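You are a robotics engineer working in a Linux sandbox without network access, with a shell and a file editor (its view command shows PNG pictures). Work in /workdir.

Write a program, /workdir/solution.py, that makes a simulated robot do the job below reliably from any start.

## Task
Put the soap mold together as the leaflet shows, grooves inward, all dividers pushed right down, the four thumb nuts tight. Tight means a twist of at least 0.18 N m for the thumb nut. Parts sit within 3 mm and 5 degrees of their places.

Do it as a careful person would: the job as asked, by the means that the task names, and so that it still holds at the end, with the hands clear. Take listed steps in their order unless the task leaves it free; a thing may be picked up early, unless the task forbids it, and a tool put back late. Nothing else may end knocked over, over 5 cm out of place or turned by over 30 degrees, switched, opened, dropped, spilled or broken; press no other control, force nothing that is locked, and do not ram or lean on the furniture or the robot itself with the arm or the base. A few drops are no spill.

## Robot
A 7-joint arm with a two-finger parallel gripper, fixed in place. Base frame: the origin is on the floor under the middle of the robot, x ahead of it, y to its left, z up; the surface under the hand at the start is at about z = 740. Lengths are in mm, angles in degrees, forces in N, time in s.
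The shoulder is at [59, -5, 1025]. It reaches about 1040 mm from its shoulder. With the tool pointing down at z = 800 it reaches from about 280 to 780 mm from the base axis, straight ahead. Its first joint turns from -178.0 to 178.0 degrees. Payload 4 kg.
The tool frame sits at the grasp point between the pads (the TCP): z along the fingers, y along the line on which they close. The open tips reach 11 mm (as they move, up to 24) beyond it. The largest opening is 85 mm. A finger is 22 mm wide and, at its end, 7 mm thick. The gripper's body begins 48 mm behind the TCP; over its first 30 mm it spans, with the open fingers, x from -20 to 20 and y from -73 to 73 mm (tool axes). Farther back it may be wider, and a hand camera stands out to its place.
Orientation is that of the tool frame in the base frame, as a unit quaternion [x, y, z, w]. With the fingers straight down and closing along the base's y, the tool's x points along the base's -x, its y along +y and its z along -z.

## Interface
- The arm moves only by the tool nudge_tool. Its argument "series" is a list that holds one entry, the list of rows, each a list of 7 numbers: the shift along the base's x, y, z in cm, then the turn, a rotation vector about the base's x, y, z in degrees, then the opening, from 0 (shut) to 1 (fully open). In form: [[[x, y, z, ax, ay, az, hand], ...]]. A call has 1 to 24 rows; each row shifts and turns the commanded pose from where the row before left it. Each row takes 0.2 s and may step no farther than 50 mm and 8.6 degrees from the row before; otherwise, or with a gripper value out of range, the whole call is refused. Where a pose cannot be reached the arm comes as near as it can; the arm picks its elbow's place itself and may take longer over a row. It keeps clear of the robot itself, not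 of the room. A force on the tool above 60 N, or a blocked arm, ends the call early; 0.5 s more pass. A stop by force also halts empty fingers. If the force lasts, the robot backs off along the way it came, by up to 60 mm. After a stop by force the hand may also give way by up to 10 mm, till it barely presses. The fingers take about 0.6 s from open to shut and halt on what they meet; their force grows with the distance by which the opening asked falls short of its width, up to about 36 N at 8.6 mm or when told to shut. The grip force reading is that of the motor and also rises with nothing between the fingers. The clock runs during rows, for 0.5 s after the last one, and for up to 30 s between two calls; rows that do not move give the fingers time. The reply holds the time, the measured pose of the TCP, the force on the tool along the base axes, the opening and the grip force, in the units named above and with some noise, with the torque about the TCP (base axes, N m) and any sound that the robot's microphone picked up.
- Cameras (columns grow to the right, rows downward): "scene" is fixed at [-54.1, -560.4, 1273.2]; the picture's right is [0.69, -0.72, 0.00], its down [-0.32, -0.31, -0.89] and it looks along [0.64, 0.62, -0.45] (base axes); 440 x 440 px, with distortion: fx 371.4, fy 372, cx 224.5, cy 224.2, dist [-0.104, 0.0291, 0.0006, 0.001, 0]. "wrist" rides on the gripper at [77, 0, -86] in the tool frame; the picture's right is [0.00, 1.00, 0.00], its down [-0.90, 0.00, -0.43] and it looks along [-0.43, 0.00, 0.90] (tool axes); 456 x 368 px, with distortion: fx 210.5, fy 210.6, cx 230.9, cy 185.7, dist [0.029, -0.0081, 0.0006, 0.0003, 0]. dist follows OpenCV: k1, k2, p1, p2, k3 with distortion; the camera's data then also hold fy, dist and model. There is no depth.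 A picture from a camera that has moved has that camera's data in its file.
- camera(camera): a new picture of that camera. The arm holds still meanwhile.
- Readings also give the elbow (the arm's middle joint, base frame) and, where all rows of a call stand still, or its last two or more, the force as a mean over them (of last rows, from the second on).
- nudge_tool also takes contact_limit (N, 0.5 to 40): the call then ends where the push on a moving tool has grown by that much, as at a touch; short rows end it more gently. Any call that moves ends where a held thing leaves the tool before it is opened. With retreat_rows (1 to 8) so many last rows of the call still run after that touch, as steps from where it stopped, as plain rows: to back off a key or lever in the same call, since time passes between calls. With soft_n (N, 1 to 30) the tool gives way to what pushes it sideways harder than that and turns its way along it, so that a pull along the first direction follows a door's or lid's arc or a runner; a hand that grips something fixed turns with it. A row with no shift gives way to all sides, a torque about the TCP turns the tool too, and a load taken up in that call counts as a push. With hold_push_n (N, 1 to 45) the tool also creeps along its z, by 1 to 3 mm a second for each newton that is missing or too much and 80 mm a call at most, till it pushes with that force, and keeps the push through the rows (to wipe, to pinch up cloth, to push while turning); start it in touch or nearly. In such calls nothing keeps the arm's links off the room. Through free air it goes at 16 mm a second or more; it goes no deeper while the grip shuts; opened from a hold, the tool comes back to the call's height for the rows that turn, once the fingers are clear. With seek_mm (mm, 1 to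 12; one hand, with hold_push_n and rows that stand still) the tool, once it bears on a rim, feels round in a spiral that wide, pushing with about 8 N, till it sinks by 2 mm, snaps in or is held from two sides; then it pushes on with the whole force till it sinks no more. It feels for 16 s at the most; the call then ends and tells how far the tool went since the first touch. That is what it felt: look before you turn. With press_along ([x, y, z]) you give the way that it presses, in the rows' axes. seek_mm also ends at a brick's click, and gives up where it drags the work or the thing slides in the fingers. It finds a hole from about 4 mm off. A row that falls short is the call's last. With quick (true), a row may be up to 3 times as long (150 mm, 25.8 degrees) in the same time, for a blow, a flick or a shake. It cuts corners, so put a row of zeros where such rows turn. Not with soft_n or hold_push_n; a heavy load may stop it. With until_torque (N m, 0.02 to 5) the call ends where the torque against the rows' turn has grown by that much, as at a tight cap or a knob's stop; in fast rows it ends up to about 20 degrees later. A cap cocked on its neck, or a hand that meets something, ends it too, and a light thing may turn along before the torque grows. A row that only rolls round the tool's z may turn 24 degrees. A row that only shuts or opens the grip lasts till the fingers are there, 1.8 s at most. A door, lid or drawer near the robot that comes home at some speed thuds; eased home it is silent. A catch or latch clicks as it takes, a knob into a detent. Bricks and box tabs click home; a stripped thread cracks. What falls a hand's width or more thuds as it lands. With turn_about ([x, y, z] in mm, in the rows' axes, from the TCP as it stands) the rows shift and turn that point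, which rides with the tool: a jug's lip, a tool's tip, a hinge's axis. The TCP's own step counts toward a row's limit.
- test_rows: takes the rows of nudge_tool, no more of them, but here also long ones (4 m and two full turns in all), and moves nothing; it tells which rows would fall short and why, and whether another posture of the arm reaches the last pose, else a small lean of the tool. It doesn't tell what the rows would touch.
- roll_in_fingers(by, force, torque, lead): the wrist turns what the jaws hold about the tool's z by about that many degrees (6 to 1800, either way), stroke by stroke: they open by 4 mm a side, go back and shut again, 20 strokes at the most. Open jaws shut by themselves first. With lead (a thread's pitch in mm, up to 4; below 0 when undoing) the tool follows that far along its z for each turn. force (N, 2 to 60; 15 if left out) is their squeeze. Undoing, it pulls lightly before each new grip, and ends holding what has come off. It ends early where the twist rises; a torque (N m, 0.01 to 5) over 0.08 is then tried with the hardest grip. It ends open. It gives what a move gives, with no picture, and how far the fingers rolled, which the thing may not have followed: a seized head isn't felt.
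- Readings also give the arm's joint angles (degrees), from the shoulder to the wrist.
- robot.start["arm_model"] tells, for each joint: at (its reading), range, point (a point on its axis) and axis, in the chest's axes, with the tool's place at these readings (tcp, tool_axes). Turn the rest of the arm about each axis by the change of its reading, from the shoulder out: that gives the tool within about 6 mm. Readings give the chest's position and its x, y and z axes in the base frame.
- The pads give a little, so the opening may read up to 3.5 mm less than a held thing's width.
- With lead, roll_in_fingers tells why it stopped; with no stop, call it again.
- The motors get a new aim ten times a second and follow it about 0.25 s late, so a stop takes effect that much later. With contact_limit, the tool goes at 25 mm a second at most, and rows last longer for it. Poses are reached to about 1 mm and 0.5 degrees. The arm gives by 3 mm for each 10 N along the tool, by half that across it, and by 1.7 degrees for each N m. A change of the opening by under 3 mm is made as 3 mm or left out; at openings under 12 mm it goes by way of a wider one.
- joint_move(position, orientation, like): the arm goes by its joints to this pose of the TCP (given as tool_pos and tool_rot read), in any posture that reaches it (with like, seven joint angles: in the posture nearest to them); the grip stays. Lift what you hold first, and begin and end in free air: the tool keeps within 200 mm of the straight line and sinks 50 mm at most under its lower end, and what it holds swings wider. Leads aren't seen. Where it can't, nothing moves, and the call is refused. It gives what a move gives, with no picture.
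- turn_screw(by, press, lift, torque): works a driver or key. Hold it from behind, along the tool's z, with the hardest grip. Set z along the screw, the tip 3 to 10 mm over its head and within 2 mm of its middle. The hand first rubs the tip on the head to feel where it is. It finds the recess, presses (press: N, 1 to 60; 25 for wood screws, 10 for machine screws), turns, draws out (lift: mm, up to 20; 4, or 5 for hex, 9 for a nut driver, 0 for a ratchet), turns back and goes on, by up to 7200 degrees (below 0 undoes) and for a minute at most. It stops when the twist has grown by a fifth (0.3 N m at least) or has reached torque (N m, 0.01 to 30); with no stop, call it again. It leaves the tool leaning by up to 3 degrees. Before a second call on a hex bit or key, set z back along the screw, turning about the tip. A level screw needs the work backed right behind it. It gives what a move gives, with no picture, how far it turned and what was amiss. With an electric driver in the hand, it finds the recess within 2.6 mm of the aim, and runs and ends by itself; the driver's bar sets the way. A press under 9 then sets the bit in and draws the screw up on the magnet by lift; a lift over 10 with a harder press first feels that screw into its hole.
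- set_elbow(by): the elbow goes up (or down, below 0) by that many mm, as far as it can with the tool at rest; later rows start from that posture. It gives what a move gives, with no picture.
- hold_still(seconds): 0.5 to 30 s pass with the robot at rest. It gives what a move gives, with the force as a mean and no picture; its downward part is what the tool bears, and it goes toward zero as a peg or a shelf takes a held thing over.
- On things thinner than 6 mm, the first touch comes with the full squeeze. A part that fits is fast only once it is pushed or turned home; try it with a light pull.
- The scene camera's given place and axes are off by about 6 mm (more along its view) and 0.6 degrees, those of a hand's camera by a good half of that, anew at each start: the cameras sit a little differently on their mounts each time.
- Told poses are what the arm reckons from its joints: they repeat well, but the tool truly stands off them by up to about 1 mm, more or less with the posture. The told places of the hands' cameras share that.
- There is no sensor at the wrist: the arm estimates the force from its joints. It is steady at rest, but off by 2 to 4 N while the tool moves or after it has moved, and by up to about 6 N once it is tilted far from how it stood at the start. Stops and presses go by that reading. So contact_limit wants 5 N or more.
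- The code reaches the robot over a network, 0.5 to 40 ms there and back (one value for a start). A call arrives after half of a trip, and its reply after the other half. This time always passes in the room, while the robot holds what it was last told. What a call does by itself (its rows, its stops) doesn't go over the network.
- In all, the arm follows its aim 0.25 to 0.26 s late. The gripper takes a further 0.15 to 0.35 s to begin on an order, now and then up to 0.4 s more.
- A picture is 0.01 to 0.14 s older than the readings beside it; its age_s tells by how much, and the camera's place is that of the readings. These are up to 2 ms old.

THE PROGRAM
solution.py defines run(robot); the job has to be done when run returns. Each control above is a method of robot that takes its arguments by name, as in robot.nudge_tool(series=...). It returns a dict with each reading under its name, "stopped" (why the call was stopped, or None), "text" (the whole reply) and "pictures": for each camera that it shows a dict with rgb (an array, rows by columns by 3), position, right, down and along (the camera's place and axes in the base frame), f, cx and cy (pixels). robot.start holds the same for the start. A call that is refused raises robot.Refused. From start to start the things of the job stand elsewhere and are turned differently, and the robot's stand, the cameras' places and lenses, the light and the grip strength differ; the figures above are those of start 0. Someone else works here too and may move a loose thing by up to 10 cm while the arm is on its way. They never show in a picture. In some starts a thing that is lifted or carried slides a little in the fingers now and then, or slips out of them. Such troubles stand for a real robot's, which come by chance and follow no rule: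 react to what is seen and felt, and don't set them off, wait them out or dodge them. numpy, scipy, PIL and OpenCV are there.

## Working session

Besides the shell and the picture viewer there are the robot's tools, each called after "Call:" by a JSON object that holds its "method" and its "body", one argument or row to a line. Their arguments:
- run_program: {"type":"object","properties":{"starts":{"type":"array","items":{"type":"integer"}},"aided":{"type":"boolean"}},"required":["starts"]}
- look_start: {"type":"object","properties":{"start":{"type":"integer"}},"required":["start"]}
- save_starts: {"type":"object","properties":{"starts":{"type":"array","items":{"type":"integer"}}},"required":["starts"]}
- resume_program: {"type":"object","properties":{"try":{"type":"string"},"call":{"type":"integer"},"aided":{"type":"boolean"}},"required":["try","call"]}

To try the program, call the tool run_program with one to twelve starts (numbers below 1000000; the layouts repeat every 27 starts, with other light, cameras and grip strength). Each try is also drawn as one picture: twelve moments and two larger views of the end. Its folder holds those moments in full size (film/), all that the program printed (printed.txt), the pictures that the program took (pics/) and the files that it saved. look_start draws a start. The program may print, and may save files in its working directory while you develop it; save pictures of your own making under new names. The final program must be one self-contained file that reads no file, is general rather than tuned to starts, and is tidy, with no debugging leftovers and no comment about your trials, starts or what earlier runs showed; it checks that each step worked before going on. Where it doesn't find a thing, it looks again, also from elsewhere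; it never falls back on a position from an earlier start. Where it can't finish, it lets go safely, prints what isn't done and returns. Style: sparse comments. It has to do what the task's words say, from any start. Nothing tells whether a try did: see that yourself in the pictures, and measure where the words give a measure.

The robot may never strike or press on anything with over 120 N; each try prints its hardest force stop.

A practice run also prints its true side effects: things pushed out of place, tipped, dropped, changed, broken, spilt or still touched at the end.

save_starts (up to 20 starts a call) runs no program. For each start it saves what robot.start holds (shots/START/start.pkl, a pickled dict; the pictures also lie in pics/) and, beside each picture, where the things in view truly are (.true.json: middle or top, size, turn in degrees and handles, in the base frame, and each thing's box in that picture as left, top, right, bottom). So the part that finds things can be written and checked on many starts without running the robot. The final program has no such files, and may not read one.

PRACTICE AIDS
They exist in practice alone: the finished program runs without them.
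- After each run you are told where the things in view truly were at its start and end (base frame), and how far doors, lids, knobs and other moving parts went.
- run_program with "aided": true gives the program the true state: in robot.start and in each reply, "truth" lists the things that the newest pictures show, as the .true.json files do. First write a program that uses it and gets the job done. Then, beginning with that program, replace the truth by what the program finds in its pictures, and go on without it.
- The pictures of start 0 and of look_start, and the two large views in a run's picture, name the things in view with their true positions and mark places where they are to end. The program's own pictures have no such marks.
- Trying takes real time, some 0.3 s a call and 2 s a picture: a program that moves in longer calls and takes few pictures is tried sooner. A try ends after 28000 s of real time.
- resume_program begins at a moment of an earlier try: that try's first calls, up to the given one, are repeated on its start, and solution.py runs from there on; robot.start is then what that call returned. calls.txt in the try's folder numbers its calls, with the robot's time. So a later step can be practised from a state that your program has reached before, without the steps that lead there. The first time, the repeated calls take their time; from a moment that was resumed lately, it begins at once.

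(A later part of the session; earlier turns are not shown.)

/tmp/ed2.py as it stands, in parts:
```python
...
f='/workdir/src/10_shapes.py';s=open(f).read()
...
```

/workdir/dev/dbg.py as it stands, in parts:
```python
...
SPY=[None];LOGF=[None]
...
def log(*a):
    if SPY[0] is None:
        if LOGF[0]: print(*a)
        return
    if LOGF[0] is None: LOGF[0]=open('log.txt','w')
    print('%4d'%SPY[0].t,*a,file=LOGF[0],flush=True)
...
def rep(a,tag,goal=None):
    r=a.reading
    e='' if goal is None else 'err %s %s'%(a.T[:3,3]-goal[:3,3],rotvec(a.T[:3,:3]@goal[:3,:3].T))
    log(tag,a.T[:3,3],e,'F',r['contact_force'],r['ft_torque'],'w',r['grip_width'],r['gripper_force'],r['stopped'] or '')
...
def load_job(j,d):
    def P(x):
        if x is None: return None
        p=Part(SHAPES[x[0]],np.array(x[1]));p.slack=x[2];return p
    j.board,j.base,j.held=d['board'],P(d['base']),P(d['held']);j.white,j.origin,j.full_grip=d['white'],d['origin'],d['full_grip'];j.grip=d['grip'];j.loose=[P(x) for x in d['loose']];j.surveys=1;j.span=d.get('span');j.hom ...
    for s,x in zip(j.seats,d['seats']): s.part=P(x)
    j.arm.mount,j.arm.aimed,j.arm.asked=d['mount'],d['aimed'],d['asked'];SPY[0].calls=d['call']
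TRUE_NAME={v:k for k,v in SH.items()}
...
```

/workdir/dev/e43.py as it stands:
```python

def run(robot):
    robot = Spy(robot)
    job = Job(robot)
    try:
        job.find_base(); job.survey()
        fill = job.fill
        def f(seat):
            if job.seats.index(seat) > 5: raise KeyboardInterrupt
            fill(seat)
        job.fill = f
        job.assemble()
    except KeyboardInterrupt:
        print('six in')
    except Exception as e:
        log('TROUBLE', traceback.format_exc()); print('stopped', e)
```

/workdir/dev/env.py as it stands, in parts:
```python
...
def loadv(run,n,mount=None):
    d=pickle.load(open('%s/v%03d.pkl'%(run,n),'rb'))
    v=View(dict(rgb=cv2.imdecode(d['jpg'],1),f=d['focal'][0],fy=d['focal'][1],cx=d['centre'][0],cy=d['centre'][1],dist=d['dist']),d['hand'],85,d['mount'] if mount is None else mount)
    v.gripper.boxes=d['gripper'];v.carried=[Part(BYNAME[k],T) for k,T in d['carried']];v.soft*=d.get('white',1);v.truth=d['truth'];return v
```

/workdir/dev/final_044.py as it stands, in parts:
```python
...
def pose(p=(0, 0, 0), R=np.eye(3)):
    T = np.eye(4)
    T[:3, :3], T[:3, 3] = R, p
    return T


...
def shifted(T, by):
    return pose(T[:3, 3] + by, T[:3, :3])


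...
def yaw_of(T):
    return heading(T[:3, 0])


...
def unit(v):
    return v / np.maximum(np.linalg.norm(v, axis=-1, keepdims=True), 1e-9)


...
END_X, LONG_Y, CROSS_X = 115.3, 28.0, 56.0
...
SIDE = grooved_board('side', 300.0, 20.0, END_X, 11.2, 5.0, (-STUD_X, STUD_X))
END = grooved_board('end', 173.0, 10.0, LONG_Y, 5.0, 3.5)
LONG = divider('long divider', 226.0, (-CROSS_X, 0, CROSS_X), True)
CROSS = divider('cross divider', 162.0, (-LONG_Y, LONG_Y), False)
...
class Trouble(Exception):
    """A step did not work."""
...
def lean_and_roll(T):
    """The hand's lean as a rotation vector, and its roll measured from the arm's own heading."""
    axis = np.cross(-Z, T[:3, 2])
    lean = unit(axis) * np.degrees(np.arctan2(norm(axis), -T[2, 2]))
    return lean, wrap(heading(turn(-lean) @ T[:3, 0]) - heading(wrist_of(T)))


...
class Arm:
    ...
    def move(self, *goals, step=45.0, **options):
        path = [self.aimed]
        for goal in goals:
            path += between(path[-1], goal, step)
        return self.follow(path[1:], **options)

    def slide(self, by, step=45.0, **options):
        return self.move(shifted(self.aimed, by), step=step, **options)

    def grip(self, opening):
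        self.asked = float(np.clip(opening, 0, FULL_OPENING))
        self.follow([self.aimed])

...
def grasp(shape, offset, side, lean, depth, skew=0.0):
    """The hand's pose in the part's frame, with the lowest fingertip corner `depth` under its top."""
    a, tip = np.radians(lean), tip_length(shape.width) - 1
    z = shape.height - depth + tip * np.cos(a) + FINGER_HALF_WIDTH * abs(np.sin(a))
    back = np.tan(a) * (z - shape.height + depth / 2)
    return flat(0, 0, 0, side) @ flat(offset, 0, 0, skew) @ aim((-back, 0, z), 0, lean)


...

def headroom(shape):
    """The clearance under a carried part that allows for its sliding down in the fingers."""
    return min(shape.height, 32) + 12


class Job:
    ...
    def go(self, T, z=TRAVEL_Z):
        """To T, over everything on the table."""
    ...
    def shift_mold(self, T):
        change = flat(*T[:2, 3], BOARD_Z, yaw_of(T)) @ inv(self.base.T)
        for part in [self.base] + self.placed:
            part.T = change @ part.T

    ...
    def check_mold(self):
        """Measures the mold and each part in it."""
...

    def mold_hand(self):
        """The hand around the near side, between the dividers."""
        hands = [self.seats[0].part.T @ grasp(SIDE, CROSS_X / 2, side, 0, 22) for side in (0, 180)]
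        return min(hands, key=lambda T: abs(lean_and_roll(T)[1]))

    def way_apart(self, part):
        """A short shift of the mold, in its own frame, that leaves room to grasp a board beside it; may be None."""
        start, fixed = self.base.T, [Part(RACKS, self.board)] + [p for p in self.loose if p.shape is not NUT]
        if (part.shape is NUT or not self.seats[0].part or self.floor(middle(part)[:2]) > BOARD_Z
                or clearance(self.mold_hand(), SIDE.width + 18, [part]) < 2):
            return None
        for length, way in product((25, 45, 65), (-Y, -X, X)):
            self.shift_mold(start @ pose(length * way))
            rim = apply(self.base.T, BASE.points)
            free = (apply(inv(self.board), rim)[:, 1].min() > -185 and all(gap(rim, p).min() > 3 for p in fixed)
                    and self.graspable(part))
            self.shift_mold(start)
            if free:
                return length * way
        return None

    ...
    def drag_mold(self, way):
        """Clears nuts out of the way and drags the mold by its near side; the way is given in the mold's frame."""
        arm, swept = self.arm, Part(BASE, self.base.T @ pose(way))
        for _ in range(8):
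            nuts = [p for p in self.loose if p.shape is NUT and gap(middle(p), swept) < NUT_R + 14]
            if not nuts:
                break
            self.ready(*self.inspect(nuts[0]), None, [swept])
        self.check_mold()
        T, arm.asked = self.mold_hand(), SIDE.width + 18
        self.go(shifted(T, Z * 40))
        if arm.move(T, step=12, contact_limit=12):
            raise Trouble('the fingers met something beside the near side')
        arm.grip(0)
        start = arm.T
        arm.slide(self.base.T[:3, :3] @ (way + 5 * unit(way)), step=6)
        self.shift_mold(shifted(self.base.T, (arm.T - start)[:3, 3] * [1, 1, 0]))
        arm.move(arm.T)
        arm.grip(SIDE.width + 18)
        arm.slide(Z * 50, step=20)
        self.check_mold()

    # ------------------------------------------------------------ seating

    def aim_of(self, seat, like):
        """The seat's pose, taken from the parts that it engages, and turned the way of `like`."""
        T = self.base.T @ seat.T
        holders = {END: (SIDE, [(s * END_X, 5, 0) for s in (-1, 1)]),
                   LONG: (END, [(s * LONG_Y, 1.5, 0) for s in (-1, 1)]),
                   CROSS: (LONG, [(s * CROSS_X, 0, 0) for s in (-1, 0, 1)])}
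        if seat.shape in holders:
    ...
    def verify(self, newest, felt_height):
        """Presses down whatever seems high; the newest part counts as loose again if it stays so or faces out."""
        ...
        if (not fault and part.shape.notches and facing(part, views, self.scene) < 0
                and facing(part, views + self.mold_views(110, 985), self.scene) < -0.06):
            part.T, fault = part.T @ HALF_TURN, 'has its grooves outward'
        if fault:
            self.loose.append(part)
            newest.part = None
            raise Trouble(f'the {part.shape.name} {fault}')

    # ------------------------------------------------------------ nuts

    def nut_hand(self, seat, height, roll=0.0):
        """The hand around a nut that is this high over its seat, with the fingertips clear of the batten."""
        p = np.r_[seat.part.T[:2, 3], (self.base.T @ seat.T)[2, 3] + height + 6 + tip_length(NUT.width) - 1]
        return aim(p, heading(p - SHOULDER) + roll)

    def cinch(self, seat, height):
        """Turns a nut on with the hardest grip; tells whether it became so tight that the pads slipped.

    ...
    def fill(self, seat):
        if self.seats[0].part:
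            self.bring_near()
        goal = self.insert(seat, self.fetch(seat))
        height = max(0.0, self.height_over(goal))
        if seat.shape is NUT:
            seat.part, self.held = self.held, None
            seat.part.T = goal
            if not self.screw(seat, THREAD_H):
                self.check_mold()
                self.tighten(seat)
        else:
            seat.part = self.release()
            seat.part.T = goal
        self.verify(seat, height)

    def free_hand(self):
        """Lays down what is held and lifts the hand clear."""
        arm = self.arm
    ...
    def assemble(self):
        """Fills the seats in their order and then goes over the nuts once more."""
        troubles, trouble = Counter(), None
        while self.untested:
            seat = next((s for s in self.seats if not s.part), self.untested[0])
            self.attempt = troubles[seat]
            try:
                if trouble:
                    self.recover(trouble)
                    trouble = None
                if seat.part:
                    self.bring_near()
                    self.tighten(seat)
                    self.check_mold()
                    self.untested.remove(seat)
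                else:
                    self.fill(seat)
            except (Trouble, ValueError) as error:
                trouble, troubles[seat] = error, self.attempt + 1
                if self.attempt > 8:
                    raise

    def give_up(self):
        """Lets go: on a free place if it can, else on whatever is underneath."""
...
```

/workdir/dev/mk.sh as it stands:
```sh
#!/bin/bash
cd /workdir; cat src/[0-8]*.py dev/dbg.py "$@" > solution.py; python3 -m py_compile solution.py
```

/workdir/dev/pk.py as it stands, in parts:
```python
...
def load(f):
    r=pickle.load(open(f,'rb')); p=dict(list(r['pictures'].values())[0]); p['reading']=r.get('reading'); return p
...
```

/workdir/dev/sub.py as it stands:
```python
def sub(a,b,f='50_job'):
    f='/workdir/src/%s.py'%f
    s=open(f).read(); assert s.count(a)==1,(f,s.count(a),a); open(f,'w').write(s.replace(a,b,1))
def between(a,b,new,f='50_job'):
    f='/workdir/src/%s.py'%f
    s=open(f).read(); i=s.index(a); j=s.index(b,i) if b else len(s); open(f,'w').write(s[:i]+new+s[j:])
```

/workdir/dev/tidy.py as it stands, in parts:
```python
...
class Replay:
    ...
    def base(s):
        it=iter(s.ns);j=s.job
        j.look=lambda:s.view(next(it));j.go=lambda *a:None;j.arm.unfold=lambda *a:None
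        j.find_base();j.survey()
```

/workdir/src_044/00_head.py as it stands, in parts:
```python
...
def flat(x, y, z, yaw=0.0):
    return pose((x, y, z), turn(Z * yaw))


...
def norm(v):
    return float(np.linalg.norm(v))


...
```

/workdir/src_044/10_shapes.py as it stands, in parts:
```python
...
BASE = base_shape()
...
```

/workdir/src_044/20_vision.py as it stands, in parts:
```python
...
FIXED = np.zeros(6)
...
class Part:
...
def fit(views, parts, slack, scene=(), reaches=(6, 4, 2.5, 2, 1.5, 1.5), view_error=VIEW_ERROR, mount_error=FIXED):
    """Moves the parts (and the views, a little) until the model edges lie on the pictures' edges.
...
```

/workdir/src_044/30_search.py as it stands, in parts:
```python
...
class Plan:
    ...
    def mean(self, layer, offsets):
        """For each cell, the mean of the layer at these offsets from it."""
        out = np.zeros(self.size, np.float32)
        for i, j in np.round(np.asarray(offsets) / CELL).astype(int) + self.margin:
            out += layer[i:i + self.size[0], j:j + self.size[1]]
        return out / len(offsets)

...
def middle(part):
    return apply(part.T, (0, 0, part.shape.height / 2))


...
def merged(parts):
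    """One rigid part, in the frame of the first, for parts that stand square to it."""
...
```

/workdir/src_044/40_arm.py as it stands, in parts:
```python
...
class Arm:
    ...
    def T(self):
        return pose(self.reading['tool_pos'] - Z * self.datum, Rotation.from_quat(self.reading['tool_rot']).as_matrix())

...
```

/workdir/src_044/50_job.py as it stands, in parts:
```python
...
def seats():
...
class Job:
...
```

```bash
cd /workdir && cat > dev/drift2.py <<'EOF'
exec(open('/workdir/dev/env.py').read())
import re
E=[];E2=[]
class A: pass
for pre in sys.argv[1:]:
  for d in sorted(glob.glob(f'runs/{pre}_start*')):
    n=None
    for l in open(d+'/log.txt'):
        m=re.search(r' view (\d+) call',l)
        if m:n=int(m.group(1))
        if '=== seat 9' in l: break
    fs=sorted(glob.glob(d+'/job_9_*.pkl'),key=lambda f:int(f.split('_')[-1][:-4]))
    if not fs: continue
    s=pickle.load(open(fs[0],'rb'));j=Job.__new__(Job);j.seats=seats();j.arm=A();SPY[0]=A();load_job(j,s);SPY[0]=None
    views=[loadv(d,q) for q in (n-1,n)];tr=views[-1].truth+views[0].truth
    b=[t for t in tr if t['name']=='mold base'][0]
    true=[];mine=[]
    for st in j.seats[4:9]:
        c=middle(st.part);t=min((t for t in tr if t['name']==TRUE_NAME[st.shape]),key=lambda t:norm(c-t['centre']))
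        true.append(np.array(t['centre'][:2],float));mine.append(c[:2])
    to=np.mean(true,0)-b['centre'][:2];mo=np.mean(mine,0)-j.base.T[:2,3]
    walls=merged([j.base]);grid=merged([Part(BASE,j.base.T)]+[]);
    g=merged([Part(st.shape,j.base.T@st.T) for st in j.seats[6:9]+j.seats[4:6]]);base=Part(BASE,j.base.T);g0=g.T
    others=[st.part for st in j.seats[:4]]
    fit(views,[base,g]+others,[(1,1,.1,0,0,.3),(2,2,.2,.05,.05,.5)]+[(1,.7,.5,.7,.2,.3)]*4,j.loose,(3,2,1.5,1.5))
    m2=g.T[:2,3]-base.T[:2,3]
    print(d[5:].ljust(13),'true',to,'seen',mo,'rigid',m2,'sup %.2f %.2f'%(base.support,g.support));E.append(mo-to);E2.append(m2-to)
for e in (np.array(E),np.array(E2)): print('mean',e.mean(0),'sd',e.std(0))
EOF
python3 dev/drift2.py 038 042; sed -n 1,143p src/45_grasp.py | grep -n "def grasp" -A22
```

```text
038_start540  true [-2.   1.2] seen [-0.44  0.28] rigid [-0.28  0.82] sup 0.75 0.82
038_start545  true [2.2 0.6] seen [2.05 0.58] rigid [2.21 0.52] sup 0.71 0.86
038_start551  true [-2.2  0.8] seen [-0.35  0.74] rigid [-0.57  0.74] sup 0.67 0.86
038_start552  true [-2. -1.] seen [-0.64 -0.97] rigid [-0.35 -1.36] sup 0.59 0.88
038_start555  true [-1. -1.] seen [-0.01 -0.39] rigid [-1.25 -0.72] sup 0.69 0.85
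038_start556  true [-1.2 -0.2] seen [-1.54 -0.25] rigid [-1.75 -0.83] sup 0.81 0.87
038_start560  true [-2.  1.] seen [-0.44  0.84] rigid [-0.23  0.75] sup 0.59 0.86
038_start561  true [-1.  1.] seen [-0.21  0.08] rigid [-2.1   0.13] sup 0.75 0.73
038_start562  true [-1.  -0.4] seen [-0.57  0.04] rigid [-1.67 -0.12] sup 0.75 0.83
038_start566  true [-1.6 -0.2] seen [-0.09 -0.17] rigid [-1.74 -0.51] sup 0.80 0.85
042_start51   true [-0.2  0. ] seen [-0.65 -0.25] rigid [-0.74 -0.32] sup 0.88 0.87
042_start57   true [-2.2  0.2] seen [-0.37  0.25] rigid [-0.47  0.07] sup 0.67 0.90
042_start578  true [ 1.4 -1. ] seen [ 0.88 -0.64] rigid [ 0.96 -1.12] sup 0.78 0.90
042_start579  true [1. 0.] seen [0.2  0.65] rigid [ 1.51 -0.01] sup 0.70 0.79
042_start580  true [-0.8 -2. ] seen [ 0.5  -1.03] rigid [ 0.45 -1.31] sup 0.64 0.90
042_start581  true [-0.2  1.2] seen [-0.04  0.43] rigid [0.43 0.67] sup 0.73 0.87
042_start582  true [-2.  -0.2] seen [-0.8  -0.09] rigid [-0.78 -0.28] sup 0.69 0.87
042_start583  true [-1.2 -1. ] seen [-0.15 -1.51] rigid [-0.1  -1.62] sup 0.64 0.90
mean [ 0.74 -0.02] sd [0.86 0.51]
mean [ 0.53 -0.19] sd [0.97 0.36]
38:def grasp(shape, offset, side, lean, depth, skew=0.0):
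39-    """The hand's pose in the part's frame, with the lowest fingertip corner `depth` under its top."""
40-    a, tip = np.radians(lean), tip_length(shape.width) - 1
41-    z = shape.height - depth + tip * np.cos(a) + FINGER_HALF_WIDTH * abs(np.sin(a))
42-    back = np.tan(a) * (z - shape.height + depth / 2)
43-    return flat(0, 0, 0, side) @ flat(offset, 0, 0, skew) @ aim((-back, 0, z), 0, lean)
44-
45-
46-def top_grasps(shape, skews=(0,)):
47-    """Grasps of a standing part; fingers that come askew turn it as they shut."""
48-    offsets = {SIDE: (35, 0, -35), BATTEN: (0, -30, 30, -55, 55)}.get(shape, (0,))
49-    depths = (8.5, 7, 5.5, 4) if shape is BATTEN else (32, 26, 20)
50-    leans = (0, 10, 20, -10) if shape is CROSS else (0, 10, 20, 30, 40, 50, -10, -20)
51-    for side, lean, offset, depth, skew in product((0, 180), leans, offsets, depths, skews):
52-        cost = max(lean, -2 * lean) + 0.3 * abs(offset - offsets[0]) + 40 * (1 - depth / depths[0]) + abs(skew)
53-        a = np.radians(abs(skew))
54-        yield Grasp(grasp(shape, offset, side, lean, depth, skew), grasp(shape, offset, side, lean, depth),
55-                    (shape.width + 2 * FINGER_HALF_WIDTH * np.sin(a)) / np.cos(a), cost)
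56-
57-
58-def aslant_grasps():
59-    """Grasps of a batten that the hand cannot come square to; more askew, a leaning pad would ride over it."""
60-    for side, lean, offset, depth, skew, cant in product((0, 180), range(0, 51, 10), (0, -30, 30, -55, 55),
```

```bash
cd /workdir && python3 - <<'EOF'
s=open('dev/drift2.py').read()
a=s.index("    walls=merged");b=s.index("for e in (np")
s=s[:a]+'''    g=merged([Part(st.shape,j.base.T@st.T) for st in j.seats[6:9]+j.seats[4:6]]);walls=[st.part for st in j.seats[:4]]
    fit(views,[g],(2,2,.2,.05,.05,.5),[j.base]+walls+j.loose,(3,2,1.5,1.5))
    bases=[Part(BASE,j.base.T@flat(x,y,0)) for x,y in product((-1,1),(-2,-1,0,1,2))]
    for B in bases: fit(views,[B],(1,1,.1,0,0,.3),[g]+walls+j.loose,(1.5,1.5,1.5),FIXED)
    B=max(bases,key=lambda p:p.support);m2=g.T[:2,3]-B.T[:2,3]
    print(d[5:].ljust(13),'true',to,'multi',m2,'sup %.2f/%d %.2f'%(B.support,B.seen,g.support),' '.join('%.1f/%.2f'%(g.T[0,3]-p.T[0,3],p.support) for p in bases[:5]));E.append(mo-to);E2.append(m2-to)
'''+s[b:]
open('dev/drift3.py','w').write(s)
EOF
python3 dev/drift3.py 038 042
```

```text
038_start540  true [-2.   1.2] multi [-2.48  0.7 ] sup 0.85/255 0.82 2.3/0.51 -0.4/0.71 -0.2/0.67 -1.1/0.64 -2.5/0.77
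038_start545  true [2.2 0.6] multi [2.17 0.59] sup 0.73/251 0.87 2.3/0.70 2.2/0.70 2.2/0.71 1.4/0.72 1.4/0.64
038_start551  true [-2.2  0.8] multi [-2.5   0.65] sup 0.82/226 0.86 2.2/0.52 -0.5/0.58 -0.3/0.63 -0.9/0.60 -2.5/0.79
038_start552  true [-2. -1.] multi [-2.37 -1.33] sup 0.85/228 0.89 2.0/0.55 -0.3/0.54 -0.2/0.63 -2.4/0.85 -2.4/0.85
038_start555  true [-1. -1.] multi [-2.04 -0.77] sup 0.85/245 0.87 1.9/0.60 1.1/0.50 0.1/0.47 -2.0/0.85 -2.1/0.85
038_start556  true [-1.2 -0.2] multi [-1.57 -0.79] sup 0.82/301 0.88 -0.2/0.64 -1.6/0.82 -1.7/0.82 -1.8/0.81 -1.8/0.80
038_start560  true [-2.  1.] multi [-2.3   0.82] sup 0.85/212 0.85 2.3/0.51 0.0/0.52 -0.2/0.57 -2.3/0.82 -2.3/0.82
038_start561  true [-1.  1.] multi [-2.16  0.11] sup 0.75/208 0.75 -0.7/0.57 -0.8/0.59 -2.1/0.73 -2.1/0.73 -2.1/0.73
038_start562  true [-1.  -0.4] multi [-1.9   0.15] sup 0.83/209 0.83 2.1/0.48 -0.2/0.64 -0.2/0.63 -1.9/0.81 -1.9/0.81
038_start566  true [-1.6 -0.2] multi [-1.84 -0.23] sup 0.75/344 0.86 -0.5/0.67 -1.0/0.72 -1.2/0.75 -1.8/0.71 -4.1/0.50
042_start51   true [-0.2  0. ] multi [-0.73 -0.3 ] sup 0.86/282 0.87 1.1/0.55 -0.7/0.86 -0.8/0.85 -0.8/0.86 -1.3/0.67
042_start57   true [-2.2  0.2] multi [-2.46  0.02] sup 0.85/264 0.90 1.7/0.62 1.2/0.60 -0.4/0.73 -0.4/0.74 -2.5/0.85
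042_start578  true [ 1.4 -1. ] multi [ 0.84 -0.95] sup 0.75/284 0.89 1.7/0.72 1.6/0.74 0.8/0.75 0.8/0.75 -2.0/0.50
042_start579  true [1. 0.] multi [ 1.97 -0.09] sup 0.80/250 0.79 2.0/0.80 1.6/0.78 -0.0/0.64 -0.6/0.56 -2.1/0.56
042_start580  true [-0.8 -2. ] multi [-1.11 -2.27] sup 0.77/228 0.90 3.5/0.50 0.9/0.59 0.9/0.60 -1.1/0.77 -1.2/0.77
042_start581  true [-0.2  1.2] multi [-0.88  0.84] sup 0.80/351 0.89 2.3/0.54 0.9/0.59 -0.1/0.65 -0.9/0.77 -0.9/0.76
042_start582  true [-2.  -0.2] multi [-3.16 -0.13] sup 0.78/211 0.87 1.5/0.45 -0.7/0.63 -0.8/0.67 -0.8/0.70 -3.2/0.70
042_start583  true [-1.2 -1. ] multi [-2.28 -1.85] sup 0.85/206 0.89 2.1/0.55 1.4/0.50 -0.1/0.56 -0.2/0.60 -2.3/0.85
mean [ 0.74 -0.02] sd [0.86 0.51]
mean [-0.49 -0.21] sd [0.49 0.35]
```

```bash
cd /workdir && cat > /tmp/ed.py <<'EOF'
exec(open('/workdir/dev/sub.py').read())
between('''    def mold_hand(self):''','''    def way_apart''','''    def mold_hand(self):
        """The hand around the near side, between the dividers."""
        return hand_around(self.seats[0].part, CROSS_X / 2)

''')
sub('''def headroom(shape):''','''def hand_around(part, offset=0.0):
    """The upright hand around a standing part, turned the way that suits the wrist."""
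    hands = [part.T @ grasp(part.shape, offset, side, 0, 22) for side in (0, 180)]
    return min(hands, key=lambda T: abs(lean_and_roll(T)[1]))


def headroom(shape):''')
sub('''        arm, swept = self.arm, Part(BASE, self.base.T @ pose(way))
''','''        swept = Part(BASE, self.base.T @ pose(way))
''')
between('''        T, arm.asked = self.mold_hand(), SIDE.width + 18''','''    # ------------------------------------------------------------ seating''','''        moved = self.tug(self.mold_hand(), SIDE.width + 18, self.base.T[:3, :3] @ (way + 5 * unit(way)))
        self.shift_mold(shifted(self.base.T, moved))
        self.check_mold()

    def tug(self, T, opening, way):
        """Grips a placed part at T, shifts it level and lets go; gives how far the hand went."""
        arm = self.arm
        arm.asked = opening
        self.go(shifted(T, Z * 40))
        if arm.move(T, step=12, contact_limit=12):
            raise Trouble('the fingers met something in the mold')
        arm.grip(0)
        start = arm.T
        arm.slide(way, step=6)
        rep(arm, '  pulled', arm.aimed)  #DBG
        moved = (arm.T - start)[:3, 3] * [1, 1, 0]
        arm.move(arm.T)
        arm.grip(opening)
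        arm.slide(Z * 50, step=20)
        return moved

''')
sub('''    # ------------------------------------------------------------ nuts
''','''    def measure_grid(self):
        """The middle cross divider, measured with all dividers as one, and the shift that centres it on the base."""
        views, walls = self.check_mold(), [p for p in self.placed if p.shape in (SIDE, END)]
        grid = merged([Part(s.shape, self.base.T @ s.T) for kind in (CROSS, LONG) for s in self.seats if s.shape is kind])
        fit(views, [grid], (2, 2, 0.2, 0.05, 0.05, 0.5), [self.base] + walls + self.loose, (3, 2, 1.5, 1.5))
        bases = [Part(BASE, self.base.T @ flat(x, y, 0)) for x, y in product((-1, 1), range(-2, 3))]
        for base in bases:
            fit(views, [base], (1, 1, 0.1, 0, 0, 0.3), [grid] + walls + self.loose, (1.5, 1.5, 1.5), FIXED)
        base = max(bases, key=lambda p: p.support)
        log('  GRID', (grid.T - base.T)[:2, 3], '%.2f %.2f' % (grid.support, base.support), 'true', true_grid())  #DBG
        return Part(CROSS, flat(*grid.T[:3, 3], yaw_of(grid.T))), (base.T - grid.T)[:3, 3] * [1, 1, 0]

    def centre_grid(self):
        """Shifts the dividers toward the middle of the play that their grooves and the studs leave them."""
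        for tugs in range(3):
            cross, way = self.measure_grid()
            if norm(way) < 1.5 or tugs == 2:
                return
            self.tug(hand_around(cross), CROSS.width + 14, unit(way) * min(norm(way), 2.5))

    # ------------------------------------------------------------ nuts
''')
sub('''        self.verify(seat, height)
''','''        self.verify(seat, height)
        if seat.shape is CROSS and all(s.part for s in self.seats if s.shape is CROSS):
            self.centre_grid()
''')
sub('''                if self.attempt > 8:
                    raise
''','''                if self.attempt > 8:
                    raise
                print(f'Trying again ({seat.shape.name}): {error}.')
''')
EOF
python3 /tmp/ed.py; cat >> dev/dbg.py <<'EOF'
def true_grid():
    tr=SPY[0].truth or [];b=[t for t in tr if t['name']=='mold base']
    out=[]
    for n in ('mold end','long divider','cross divider'):
        P=[t['centre'] for t in tr if t['name']==n]
        if P and b: out.append('%s z%s'%(np.round(np.mean(P,0)[:2]-b[0]['centre'][:2],1),max(p[2] for p in P)))
    return ' '.join(out)
EOF
sed -i 's/> 5: raise/> 8: raise/; s/six in/nine in/' dev/e43.py; dev/mk.sh dev/e43.py
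```

```text
(no output)
```

Call:
{"method": "run_program", "body": {
  "starts": [61,63,51,552,560,580,583,545],
  "aided": true
}}

```text
start 61: the program ran to its end; ended at 689 s after 434 calls; force stops 0; side effects: none; picture: runs/045_start61/film.png
truly, at the start (base frame, mm): mold base middle [650.0, 196.0, 793.0], turned -90.0 degrees; grooved side middle [615.0, 396.0, 771.0], turned 180.0 degrees; mold end middle [615.0, 506.0, 771.0], turned 180.0 degrees; long divider middle [615.0, -4.0, 771.0], turned 0.0 degrees; clamp batten middle [602.0, 668.0, 751.0], turned 60.0 degrees; grooved side middle [615.0, 451.0, 771.0], turned 0.0 degrees; mold end middle [615.0, 551.0, 771.0], turned 0.0 degrees; long divider middle [615.0, -42.0, 771.0], turned 0.0 degrees; clamp batten middle [710.0, -300.0, 745.0], turned -86.0 degrees; cross divider middle [615.0, -80.0, 771.0], turned 0.0 degrees; cross divider middle [615.0, -118.0, 771.0], turned 0.0 degrees; cross divider middle [615.0, -156.0, 771.0], turned 0.0 degrees; thumb nut middle [435.0, 363.0, 750.0], turned 173.0 degrees; thumb nut middle [490.0, 231.0, 756.0], turned -90.0 degrees; thumb nut middle [516.0, 172.0, 756.0], turned -145.0 degrees; thumb nut middle [506.0, 111.0, 756.0], turned -3.0 degrees
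truly, at the end (base frame, mm): mold base middle [589.0, 195.0, 793.0], turned -90.0 degrees; grooved side middle [496.0, 193.0, 789.0], turned -90.0 degrees; mold end middle [587.0, 309.0, 789.0], turned -180.0 degrees; long divider middle [616.0, 195.0, 789.0], turned 90.0 degrees; clamp batten middle [602.0, 668.0, 751.0], turned 60.0 degrees; grooved side middle [682.0, 194.0, 789.0], turned 90.0 degrees; mold end middle [589.0, 78.0, 789.0], turned 0.0 degrees; long divider middle [560.0, 194.0, 789.0], turned 90.0 degrees; clamp batten middle [710.0, -300.0, 745.0], turned -86.0 degrees; cross divider middle [588.0, 194.0, 790.0], turned 1.0 degrees; cross divider middle [587.0, 250.0, 790.0], turned 1.0 degrees; cross divider middle [588.0, 138.0, 789.0], turned 1.0 degrees; thumb nut middle [435.0, 363.0, 750.0], turned 173.0 degrees; thumb nut middle [474.0, 516.0, 756.0], turned -90.0 degrees; thumb nut middle [486.0, -94.0, 756.0], turned -145.0 degrees; thumb nut middle [485.0, -165.0, 756.0], turned -3.0 degrees
nine in

start 63: the program ran to its end; ended at 566 s after 376 calls; force stops 0; side effects: none; picture: runs/045_start63/film.png
truly, at the start (base frame, mm): mold base middle [550.0, 96.0, 793.0], turned -90.0 degrees; grooved side middle [515.0, 296.0, 771.0], turned 180.0 degrees; mold end middle [515.0, 406.0, 771.0], turned 180.0 degrees; long divider middle [515.0, -104.0, 771.0], turned 0.0 degrees; clamp batten middle [566.0, 513.0, 754.0], turned 77.0 degrees; grooved side middle [515.0, 351.0, 771.0], turned 0.0 degrees; mold end middle [515.0, 451.0, 771.0], turned 0.0 degrees; long divider middle [515.0, -142.0, 771.0], turned 0.0 degrees; clamp batten middle [517.0, -390.0, 750.0], turned -124.0 degrees; cross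 divider middle [515.0, -180.0, 771.0], turned 0.0 degrees; cross divider middle [515.0, -218.0, 771.0], turned 0.0 degrees; cross divider middle [515.0, -256.0, 771.0], turned 0.0 degrees; thumb nut middle [347.0, 203.0, 756.0], turned 66.0 degrees; thumb nut middle [335.0, 110.0, 750.0], turned 125.0 degrees; thumb nut middle [333.0, 55.0, 750.0], turned 56.0 degrees; thumb nut middle [407.0, 9.0, 756.0], turned -135.0 degrees
truly, at the end (base frame, mm): mold base middle [551.0, 96.0, 793.0], turned -90.0 degrees; grooved side middle [458.0, 95.0, 789.0], turned -90.0 degrees; mold end middle [550.0, 211.0, 789.0], turned -179.0 degrees; long divider middle [579.0, 97.0, 789.0], turned 90.0 degrees; clamp batten middle [566.0, 513.0, 754.0], turned 77.0 degrees; grooved side middle [644.0, 97.0, 789.0], turned 90.0 degrees; mold end middle [551.0, -19.0, 789.0], turned 1.0 degrees; long divider middle [523.0, 96.0, 789.0], turned 90.0 degrees; clamp batten middle [517.0, -391.0, 750.0], turned -124.0 degrees; cross divider middle [552.0, 96.0, 789.0], turned 0.0 degrees; cross divider middle [551.0, 153.0, 789.0], turned 0.0 degrees; cross divider middle [551.0, 41.0, 789.0], turned 0.0 degrees; thumb nut middle [347.0, 203.0, 756.0], turned 66.0 degrees; thumb nut middle [335.0, 110.0, 749.0], turned 125.0 degrees; thumb nut middle [333.0, 56.0, 749.0], turned 54.0 degrees; thumb nut middle [407.0, 9.0, 756.0], turned -135.0 degrees
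truly, parts that move: stock room door lever turns from 0 (shut) to 40 (open) degrees: -0 at the start, -0 to -0 on the way, -0 at the end
nine in

start 51: the program ran to its end; ended at 698 s after 451 calls; force stops 0; side effects: none; picture: runs/045_start51/film.png
truly, at the start (base frame, mm): mold base middle [713.0, 68.0, 793.0], turned -90.0 degrees; grooved side middle [678.0, 268.0, 771.0], turned -180.0 degrees; mold end middle [678.0, 378.0, 771.0], turned -180.0 degrees; long divider middle [678.0, -132.0, 771.0], turned 0.0 degrees; clamp batten middle [757.0, 558.0, 745.0], turned -87.0 degrees; grooved side middle [642.0, 338.0, 771.0], turned -4.0 degrees; mold end middle [678.0, 423.0, 771.0], turned 0.0 degrees; long divider middle [678.0, -170.0, 771.0], turned 0.0 degrees; clamp batten middle [675.0, -396.0, 752.0], turned 51.0 degrees; cross divider middle [678.0, -208.0, 771.0], turned 0.0 degrees; cross divider middle [678.0, -246.0, 771.0], turned 0.0 degrees; cross divider middle [678.0, -284.0, 771.0], turned 0.0 degrees; thumb nut middle [480.0, 185.0, 747.0], turned -57.0 degrees; thumb nut middle [565.0, 111.0, 756.0], turned 82.0 degrees; thumb nut middle [544.0, 8.0, 756.0], turned 21.0 degrees; thumb nut middle [484.0, -23.0, 747.0], turned -91.0 degrees
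truly, at the end (base frame, mm): mold base middle [637.0, 68.0, 793.0], turned -89.0 degrees; grooved side middle [544.0, 65.0, 789.0], turned -89.0 degrees; mold end middle [634.0, 182.0, 789.0], turned -179.0 degrees; long divider middle [664.0, 67.0, 789.0], turned 91.0 degrees; clamp batten middle [757.0, 558.0, 745.0], turned -87.0 degrees; grooved side middle [730.0, 69.0, 789.0], turned 91.0 degrees; mold end middle [639.0, -49.0, 789.0], turned 1.0 degrees; long divider middle [608.0, 65.0, 789.0], turned 91.0 degrees; clamp batten middle [675.0, -397.0, 752.0], turned 51.0 degrees; cross divider middle [636.0, 66.0, 789.0], turned 2.0 degrees; cross divider middle [635.0, 122.0, 789.0], turned 1.0 degrees; cross divider middle [638.0, 10.0, 789.0], turned 1.0 degrees; thumb nut middle [480.0, 185.0, 747.0], turned -57.0 degrees; thumb nut middle [567.0, 267.0, 756.0], turned 82.0 degrees; thumb nut middle [538.0, -220.0, 756.0], turned 23.0 degrees; thumb nut middle [484.0, -23.0, 747.0], turned -91.0 degrees
nine in

start 552: the program ran to its end; ended at 563 s after 376 calls; force stops 0; side effects: none; picture: runs/045_start552/film.png
truly, at the start (base frame, mm): mold base middle [558.0, 189.0, 793.0], turned -90.0 degrees; grooved side middle [522.0, 389.0, 771.0], turned -180.0 degrees; mold end middle [522.0, 499.0, 771.0], turned -180.0 degrees; long divider middle [523.0, -11.0, 771.0], turned 0.0 degrees; clamp batten middle [437.0, 640.0, 751.0], turned -93.0 degrees; grooved side middle [522.0, 444.0, 771.0], turned 0.0 degrees; mold end middle [522.0, 544.0, 771.0], turned 0.0 degrees; long divider middle [523.0, -49.0, 771.0], turned 0.0 degrees; clamp batten middle [579.0, -233.0, 754.0], turned 89.0 degrees; cross divider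 middle [524.0, -87.0, 771.0], turned 0.0 degrees; cross divider middle [524.0, -125.0, 771.0], turned 0.0 degrees; cross divider middle [524.0, -163.0, 771.0], turned 0.0 degrees; thumb nut middle [364.0, 265.0, 756.0], turned -29.0 degrees; thumb nut middle [331.0, 208.0, 747.0], turned -156.0 degrees; thumb nut middle [386.0, 144.0, 756.0], turned 99.0 degrees; thumb nut middle [332.0, 136.0, 747.0], turned -7.0 degrees
truly, at the end (base frame, mm): mold base middle [558.0, 189.0, 793.0], turned -90.0 degrees; grooved side middle [465.0, 188.0, 789.0], turned -90.0 degrees; mold end middle [558.0, 304.0, 789.0], turned -180.0 degrees; long divider middle [587.0, 189.0, 789.0], turned 90.0 degrees; clamp batten middle [437.0, 641.0, 751.0], turned -92.0 degrees; grooved side middle [651.0, 189.0, 789.0], turned 90.0 degrees; mold end middle [559.0, 73.0, 789.0], turned 0.0 degrees; long divider middle [531.0, 189.0, 789.0], turned 90.0 degrees; clamp batten middle [579.0, -233.0, 754.0], turned 89.0 degrees; cross divider middle [559.0, 189.0, 789.0], turned 0.0 degrees; cross divider middle [558.0, 245.0, 789.0], turned 1.0 degrees; cross divider middle [559.0, 132.0, 790.0], turned 0.0 degrees; thumb nut middle [365.0, 265.0, 756.0], turned -29.0 degrees; thumb nut middle [331.0, 208.0, 747.0], turned -156.0 degrees; thumb nut middle [386.0, 144.0, 756.0], turned 99.0 degrees; thumb nut middle [332.0, 136.0, 747.0], turned -7.0 degrees
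nine in

start 560: the program ran to its end; ended at 698 s after 457 calls; force stops 0; side effects: none; picture: runs/045_start560/film.png
truly, at the start (base frame, mm): mold base middle [700.0, 146.0, 793.0], turned -90.0 degrees; grooved side middle [665.0, 346.0, 771.0], turned 180.0 degrees; mold end middle [665.0, 456.0, 771.0], turned 180.0 degrees; long divider middle [665.0, -54.0, 771.0], turned 0.0 degrees; clamp batten middle [724.0, 619.0, 752.0], turned 147.0 degrees; grooved side middle [665.0, 401.0, 771.0], turned 0.0 degrees; mold end middle [665.0, 501.0, 771.0], turned 0.0 degrees; long divider middle [665.0, -92.0, 771.0], turned 0.0 degrees; clamp batten middle [608.0, -322.0, 752.0], turned 148.0 degrees; cross divider middle [665.0, -130.0, 771.0], turned 0.0 degrees; cross divider middle [665.0, -168.0, 771.0], turned 0.0 degrees; cross divider middle [665.0, -206.0, 771.0], turned 0.0 degrees; thumb nut middle [540.0, 251.0, 756.0], turned -90.0 degrees; thumb nut middle [524.0, 207.0, 756.0], turned 106.0 degrees; thumb nut middle [483.0, 152.0, 749.0], turned -12.0 degrees; thumb nut middle [498.0, 76.0, 756.0], turned -153.0 degrees
truly, at the end (base frame, mm): mold base middle [612.0, 146.0, 793.0], turned -90.0 degrees; grooved side middle [519.0, 146.0, 789.0], turned -90.0 degrees; mold end middle [610.0, 262.0, 789.0], turned -180.0 degrees; long divider middle [640.0, 148.0, 789.0], turned 90.0 degrees; clamp batten middle [724.0, 619.0, 752.0], turned 147.0 degrees; grooved side middle [705.0, 146.0, 789.0], turned 90.0 degrees; mold end middle [612.0, 31.0, 789.0], turned 0.0 degrees; long divider middle [584.0, 147.0, 789.0], turned 90.0 degrees; clamp batten middle [608.0, -323.0, 752.0], turned 148.0 degrees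; cross divider middle [611.0, 148.0, 789.0], turned 0.0 degrees; cross divider middle [611.0, 203.0, 789.0], turned 0.0 degrees; cross divider middle [612.0, 91.0, 789.0], turned 1.0 degrees; thumb nut middle [525.0, 466.0, 756.0], turned -105.0 degrees; thumb nut middle [525.0, -144.0, 756.0], turned 107.0 degrees; thumb nut middle [525.0, 346.0, 756.0], turned 25.0 degrees; thumb nut middle [524.0, -214.0, 756.0], turned -155.0 degrees
nine in

start 580: the program ran to its end; ended at 628 s after 417 calls; force stops 0; side effects: none; picture: runs/045_start580/film.png
truly, at the start (base frame, mm): mold base middle [622.0, 56.0, 793.0], turned 90.0 degrees; grooved side middle [565.0, 246.0, 771.0], turned 180.0 degrees; mold end middle [565.0, 356.0, 771.0], turned 180.0 degrees; long divider middle [565.0, -154.0, 771.0], turned 0.0 degrees; clamp batten middle [565.0, 458.0, 754.0], turned -90.0 degrees; grooved side middle [565.0, 301.0, 771.0], turned 0.0 degrees; mold end middle [565.0, 401.0, 771.0], turned 0.0 degrees; long divider middle [565.0, -192.0, 771.0], turned 0.0 degrees; clamp batten middle [480.0, -402.0, 753.0], turned 54.0 degrees; cross divider middle [565.0, -230.0, 771.0], turned 0.0 degrees; cross divider middle [565.0, -268.0, 771.0], turned 0.0 degrees; cross divider middle [565.0, -306.0, 771.0], turned 0.0 degrees; thumb nut middle [388.0, 176.0, 752.0], turned 97.0 degrees; thumb nut middle [396.0, 88.0, 756.0], turned 74.0 degrees; thumb nut middle [473.0, 1.0, 756.0], turned 89.0 degrees; thumb nut middle [385.0, -36.0, 749.0], turned -15.0 degrees
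truly, at the end (base frame, mm): mold base middle [604.0, 57.0, 793.0], turned 90.0 degrees; grooved side middle [511.0, 55.0, 789.0], turned -90.0 degrees; mold end middle [602.0, 171.0, 789.0], turned -180.0 degrees; long divider middle [630.0, 56.0, 789.0], turned 90.0 degrees; clamp batten middle [565.0, 458.0, 754.0], turned -90.0 degrees; grooved side middle [697.0, 56.0, 789.0], turned 90.0 degrees; mold end middle [603.0, -60.0, 789.0], turned 0.0 degrees; long divider middle [574.0, 56.0, 789.0], turned 90.0 degrees; clamp batten middle [480.0, -402.0, 753.0], turned 54.0 degrees; cross divider middle [602.0, 56.0, 789.0], turned 0.0 degrees; cross divider middle [602.0, 112.0, 790.0], turned 0.0 degrees; cross divider middle [603.0, 0.0, 790.0], turned 0.0 degrees; thumb nut middle [387.0, 176.0, 752.0], turned 98.0 degrees; thumb nut middle [396.0, 88.0, 756.0], turned 74.0 degrees; thumb nut middle [445.0, 6.0, 756.0], turned 89.0 degrees; thumb nut middle [385.0, -36.0, 749.0], turned -15.0 degrees
nine in

start 583: the program ran to its end; ended at 657 s after 435 calls; force stops 0; side effects: none; picture: runs/045_start583/film.png
truly, at the start (base frame, mm): mold base middle [700.0, 96.0, 793.0], turned -90.0 degrees; grooved side middle [665.0, 296.0, 771.0], turned 180.0 degrees; mold end middle [665.0, 406.0, 771.0], turned 180.0 degrees; long divider middle [665.0, -104.0, 771.0], turned 0.0 degrees; clamp batten middle [703.0, 528.0, 754.0], turned 111.0 degrees; grooved side middle [665.0, 351.0, 771.0], turned 0.0 degrees; mold end middle [665.0, 451.0, 771.0], turned 0.0 degrees; long divider middle [665.0, -142.0, 771.0], turned 0.0 degrees; clamp batten middle [721.0, -381.0, 752.0], turned -14.0 degrees; cross divider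 middle [665.0, -180.0, 771.0], turned 0.0 degrees; cross divider middle [665.0, -218.0, 771.0], turned 0.0 degrees; cross divider middle [665.0, -256.0, 771.0], turned 0.0 degrees; thumb nut middle [570.0, 250.0, 756.0], turned -170.0 degrees; thumb nut middle [567.0, 167.0, 756.0], turned -168.0 degrees; thumb nut middle [553.0, 49.0, 756.0], turned -8.0 degrees; thumb nut middle [485.0, -24.0, 750.0], turned -123.0 degrees
truly, at the end (base frame, mm): mold base middle [632.0, 96.0, 793.0], turned -89.0 degrees; grooved side middle [540.0, 94.0, 789.0], turned -89.0 degrees; mold end middle [630.0, 211.0, 789.0], turned -179.0 degrees; long divider middle [661.0, 96.0, 789.0], turned 91.0 degrees; clamp batten middle [703.0, 528.0, 754.0], turned 111.0 degrees; grooved side middle [725.0, 98.0, 789.0], turned 91.0 degrees; mold end middle [635.0, -20.0, 789.0], turned 1.0 degrees; long divider middle [605.0, 94.0, 789.0], turned 91.0 degrees; clamp batten middle [721.0, -382.0, 752.0], turned -14.0 degrees; cross divider middle [633.0, 95.0, 789.0], turned 2.0 degrees; cross divider middle [632.0, 151.0, 789.0], turned 2.0 degrees; cross divider middle [634.0, 39.0, 789.0], turned 2.0 degrees; thumb nut middle [524.0, 417.0, 756.0], turned -170.0 degrees; thumb nut middle [525.0, 295.0, 756.0], turned -128.0 degrees; thumb nut middle [524.0, -195.0, 756.0], turned -7.0 degrees; thumb nut middle [485.0, -24.0, 749.0], turned -123.0 degrees
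nine in

start 545: the program ran to its end; ended at 714 s after 464 calls; force stops 0; side effects: none; picture: runs/045_start545/film.png
truly, at the start (base frame, mm): mold base middle [600.0, 96.0, 793.0], turned -90.0 degrees; grooved side middle [565.0, 296.0, 771.0], turned 180.0 degrees; mold end middle [565.0, 406.0, 771.0], turned 180.0 degrees; long divider middle [565.0, -104.0, 771.0], turned 0.0 degrees; clamp batten middle [587.0, 569.0, 750.0], turned 80.0 degrees; grooved side middle [642.0, 348.0, 771.0], turned 5.0 degrees; mold end middle [565.0, 451.0, 771.0], turned 0.0 degrees; long divider middle [565.0, -142.0, 771.0], turned 0.0 degrees; clamp batten middle [496.0, -333.0, 754.0], turned -84.0 degrees; cross divider middle [565.0, -180.0, 771.0], turned 0.0 degrees; cross divider middle [565.0, -218.0, 771.0], turned 0.0 degrees; cross divider middle [565.0, -256.0, 771.0], turned 0.0 degrees; thumb nut middle [438.0, 250.0, 756.0], turned -143.0 degrees; thumb nut middle [379.0, 178.0, 747.0], turned -30.0 degrees; thumb nut middle [386.0, 52.0, 752.0], turned -116.0 degrees; thumb nut middle [385.0, 1.0, 750.0], turned 166.0 degrees
truly, at the end (base frame, mm): mold base middle [601.0, 96.0, 793.0], turned -90.0 degrees; grooved side middle [508.0, 95.0, 789.0], turned -90.0 degrees; mold end middle [602.0, 211.0, 789.0], turned -179.0 degrees; long divider middle [629.0, 96.0, 789.0], turned -90.0 degrees; clamp batten middle [587.0, 570.0, 750.0], turned 80.0 degrees; grooved side middle [694.0, 97.0, 789.0], turned 90.0 degrees; mold end middle [601.0, -20.0, 789.0], turned 1.0 degrees; long divider middle [573.0, 96.0, 789.0], turned 90.0 degrees; clamp batten middle [496.0, -333.0, 754.0], turned -84.0 degrees; cross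 divider middle [601.0, 96.0, 789.0], turned 0.0 degrees; cross divider middle [601.0, 152.0, 789.0], turned 0.0 degrees; cross divider middle [601.0, 40.0, 789.0], turned 0.0 degrees; thumb nut middle [438.0, 250.0, 756.0], turned -143.0 degrees; thumb nut middle [379.0, 178.0, 747.0], turned -30.0 degrees; thumb nut middle [386.0, 52.0, 751.0], turned -115.0 degrees; thumb nut middle [385.0, 1.0, 749.0], turned 166.0 degrees
Trying again (long divider): a part slipped out of the fingers.
Trying again (cross divider): a part slipped out of the fingers.
nine in
```

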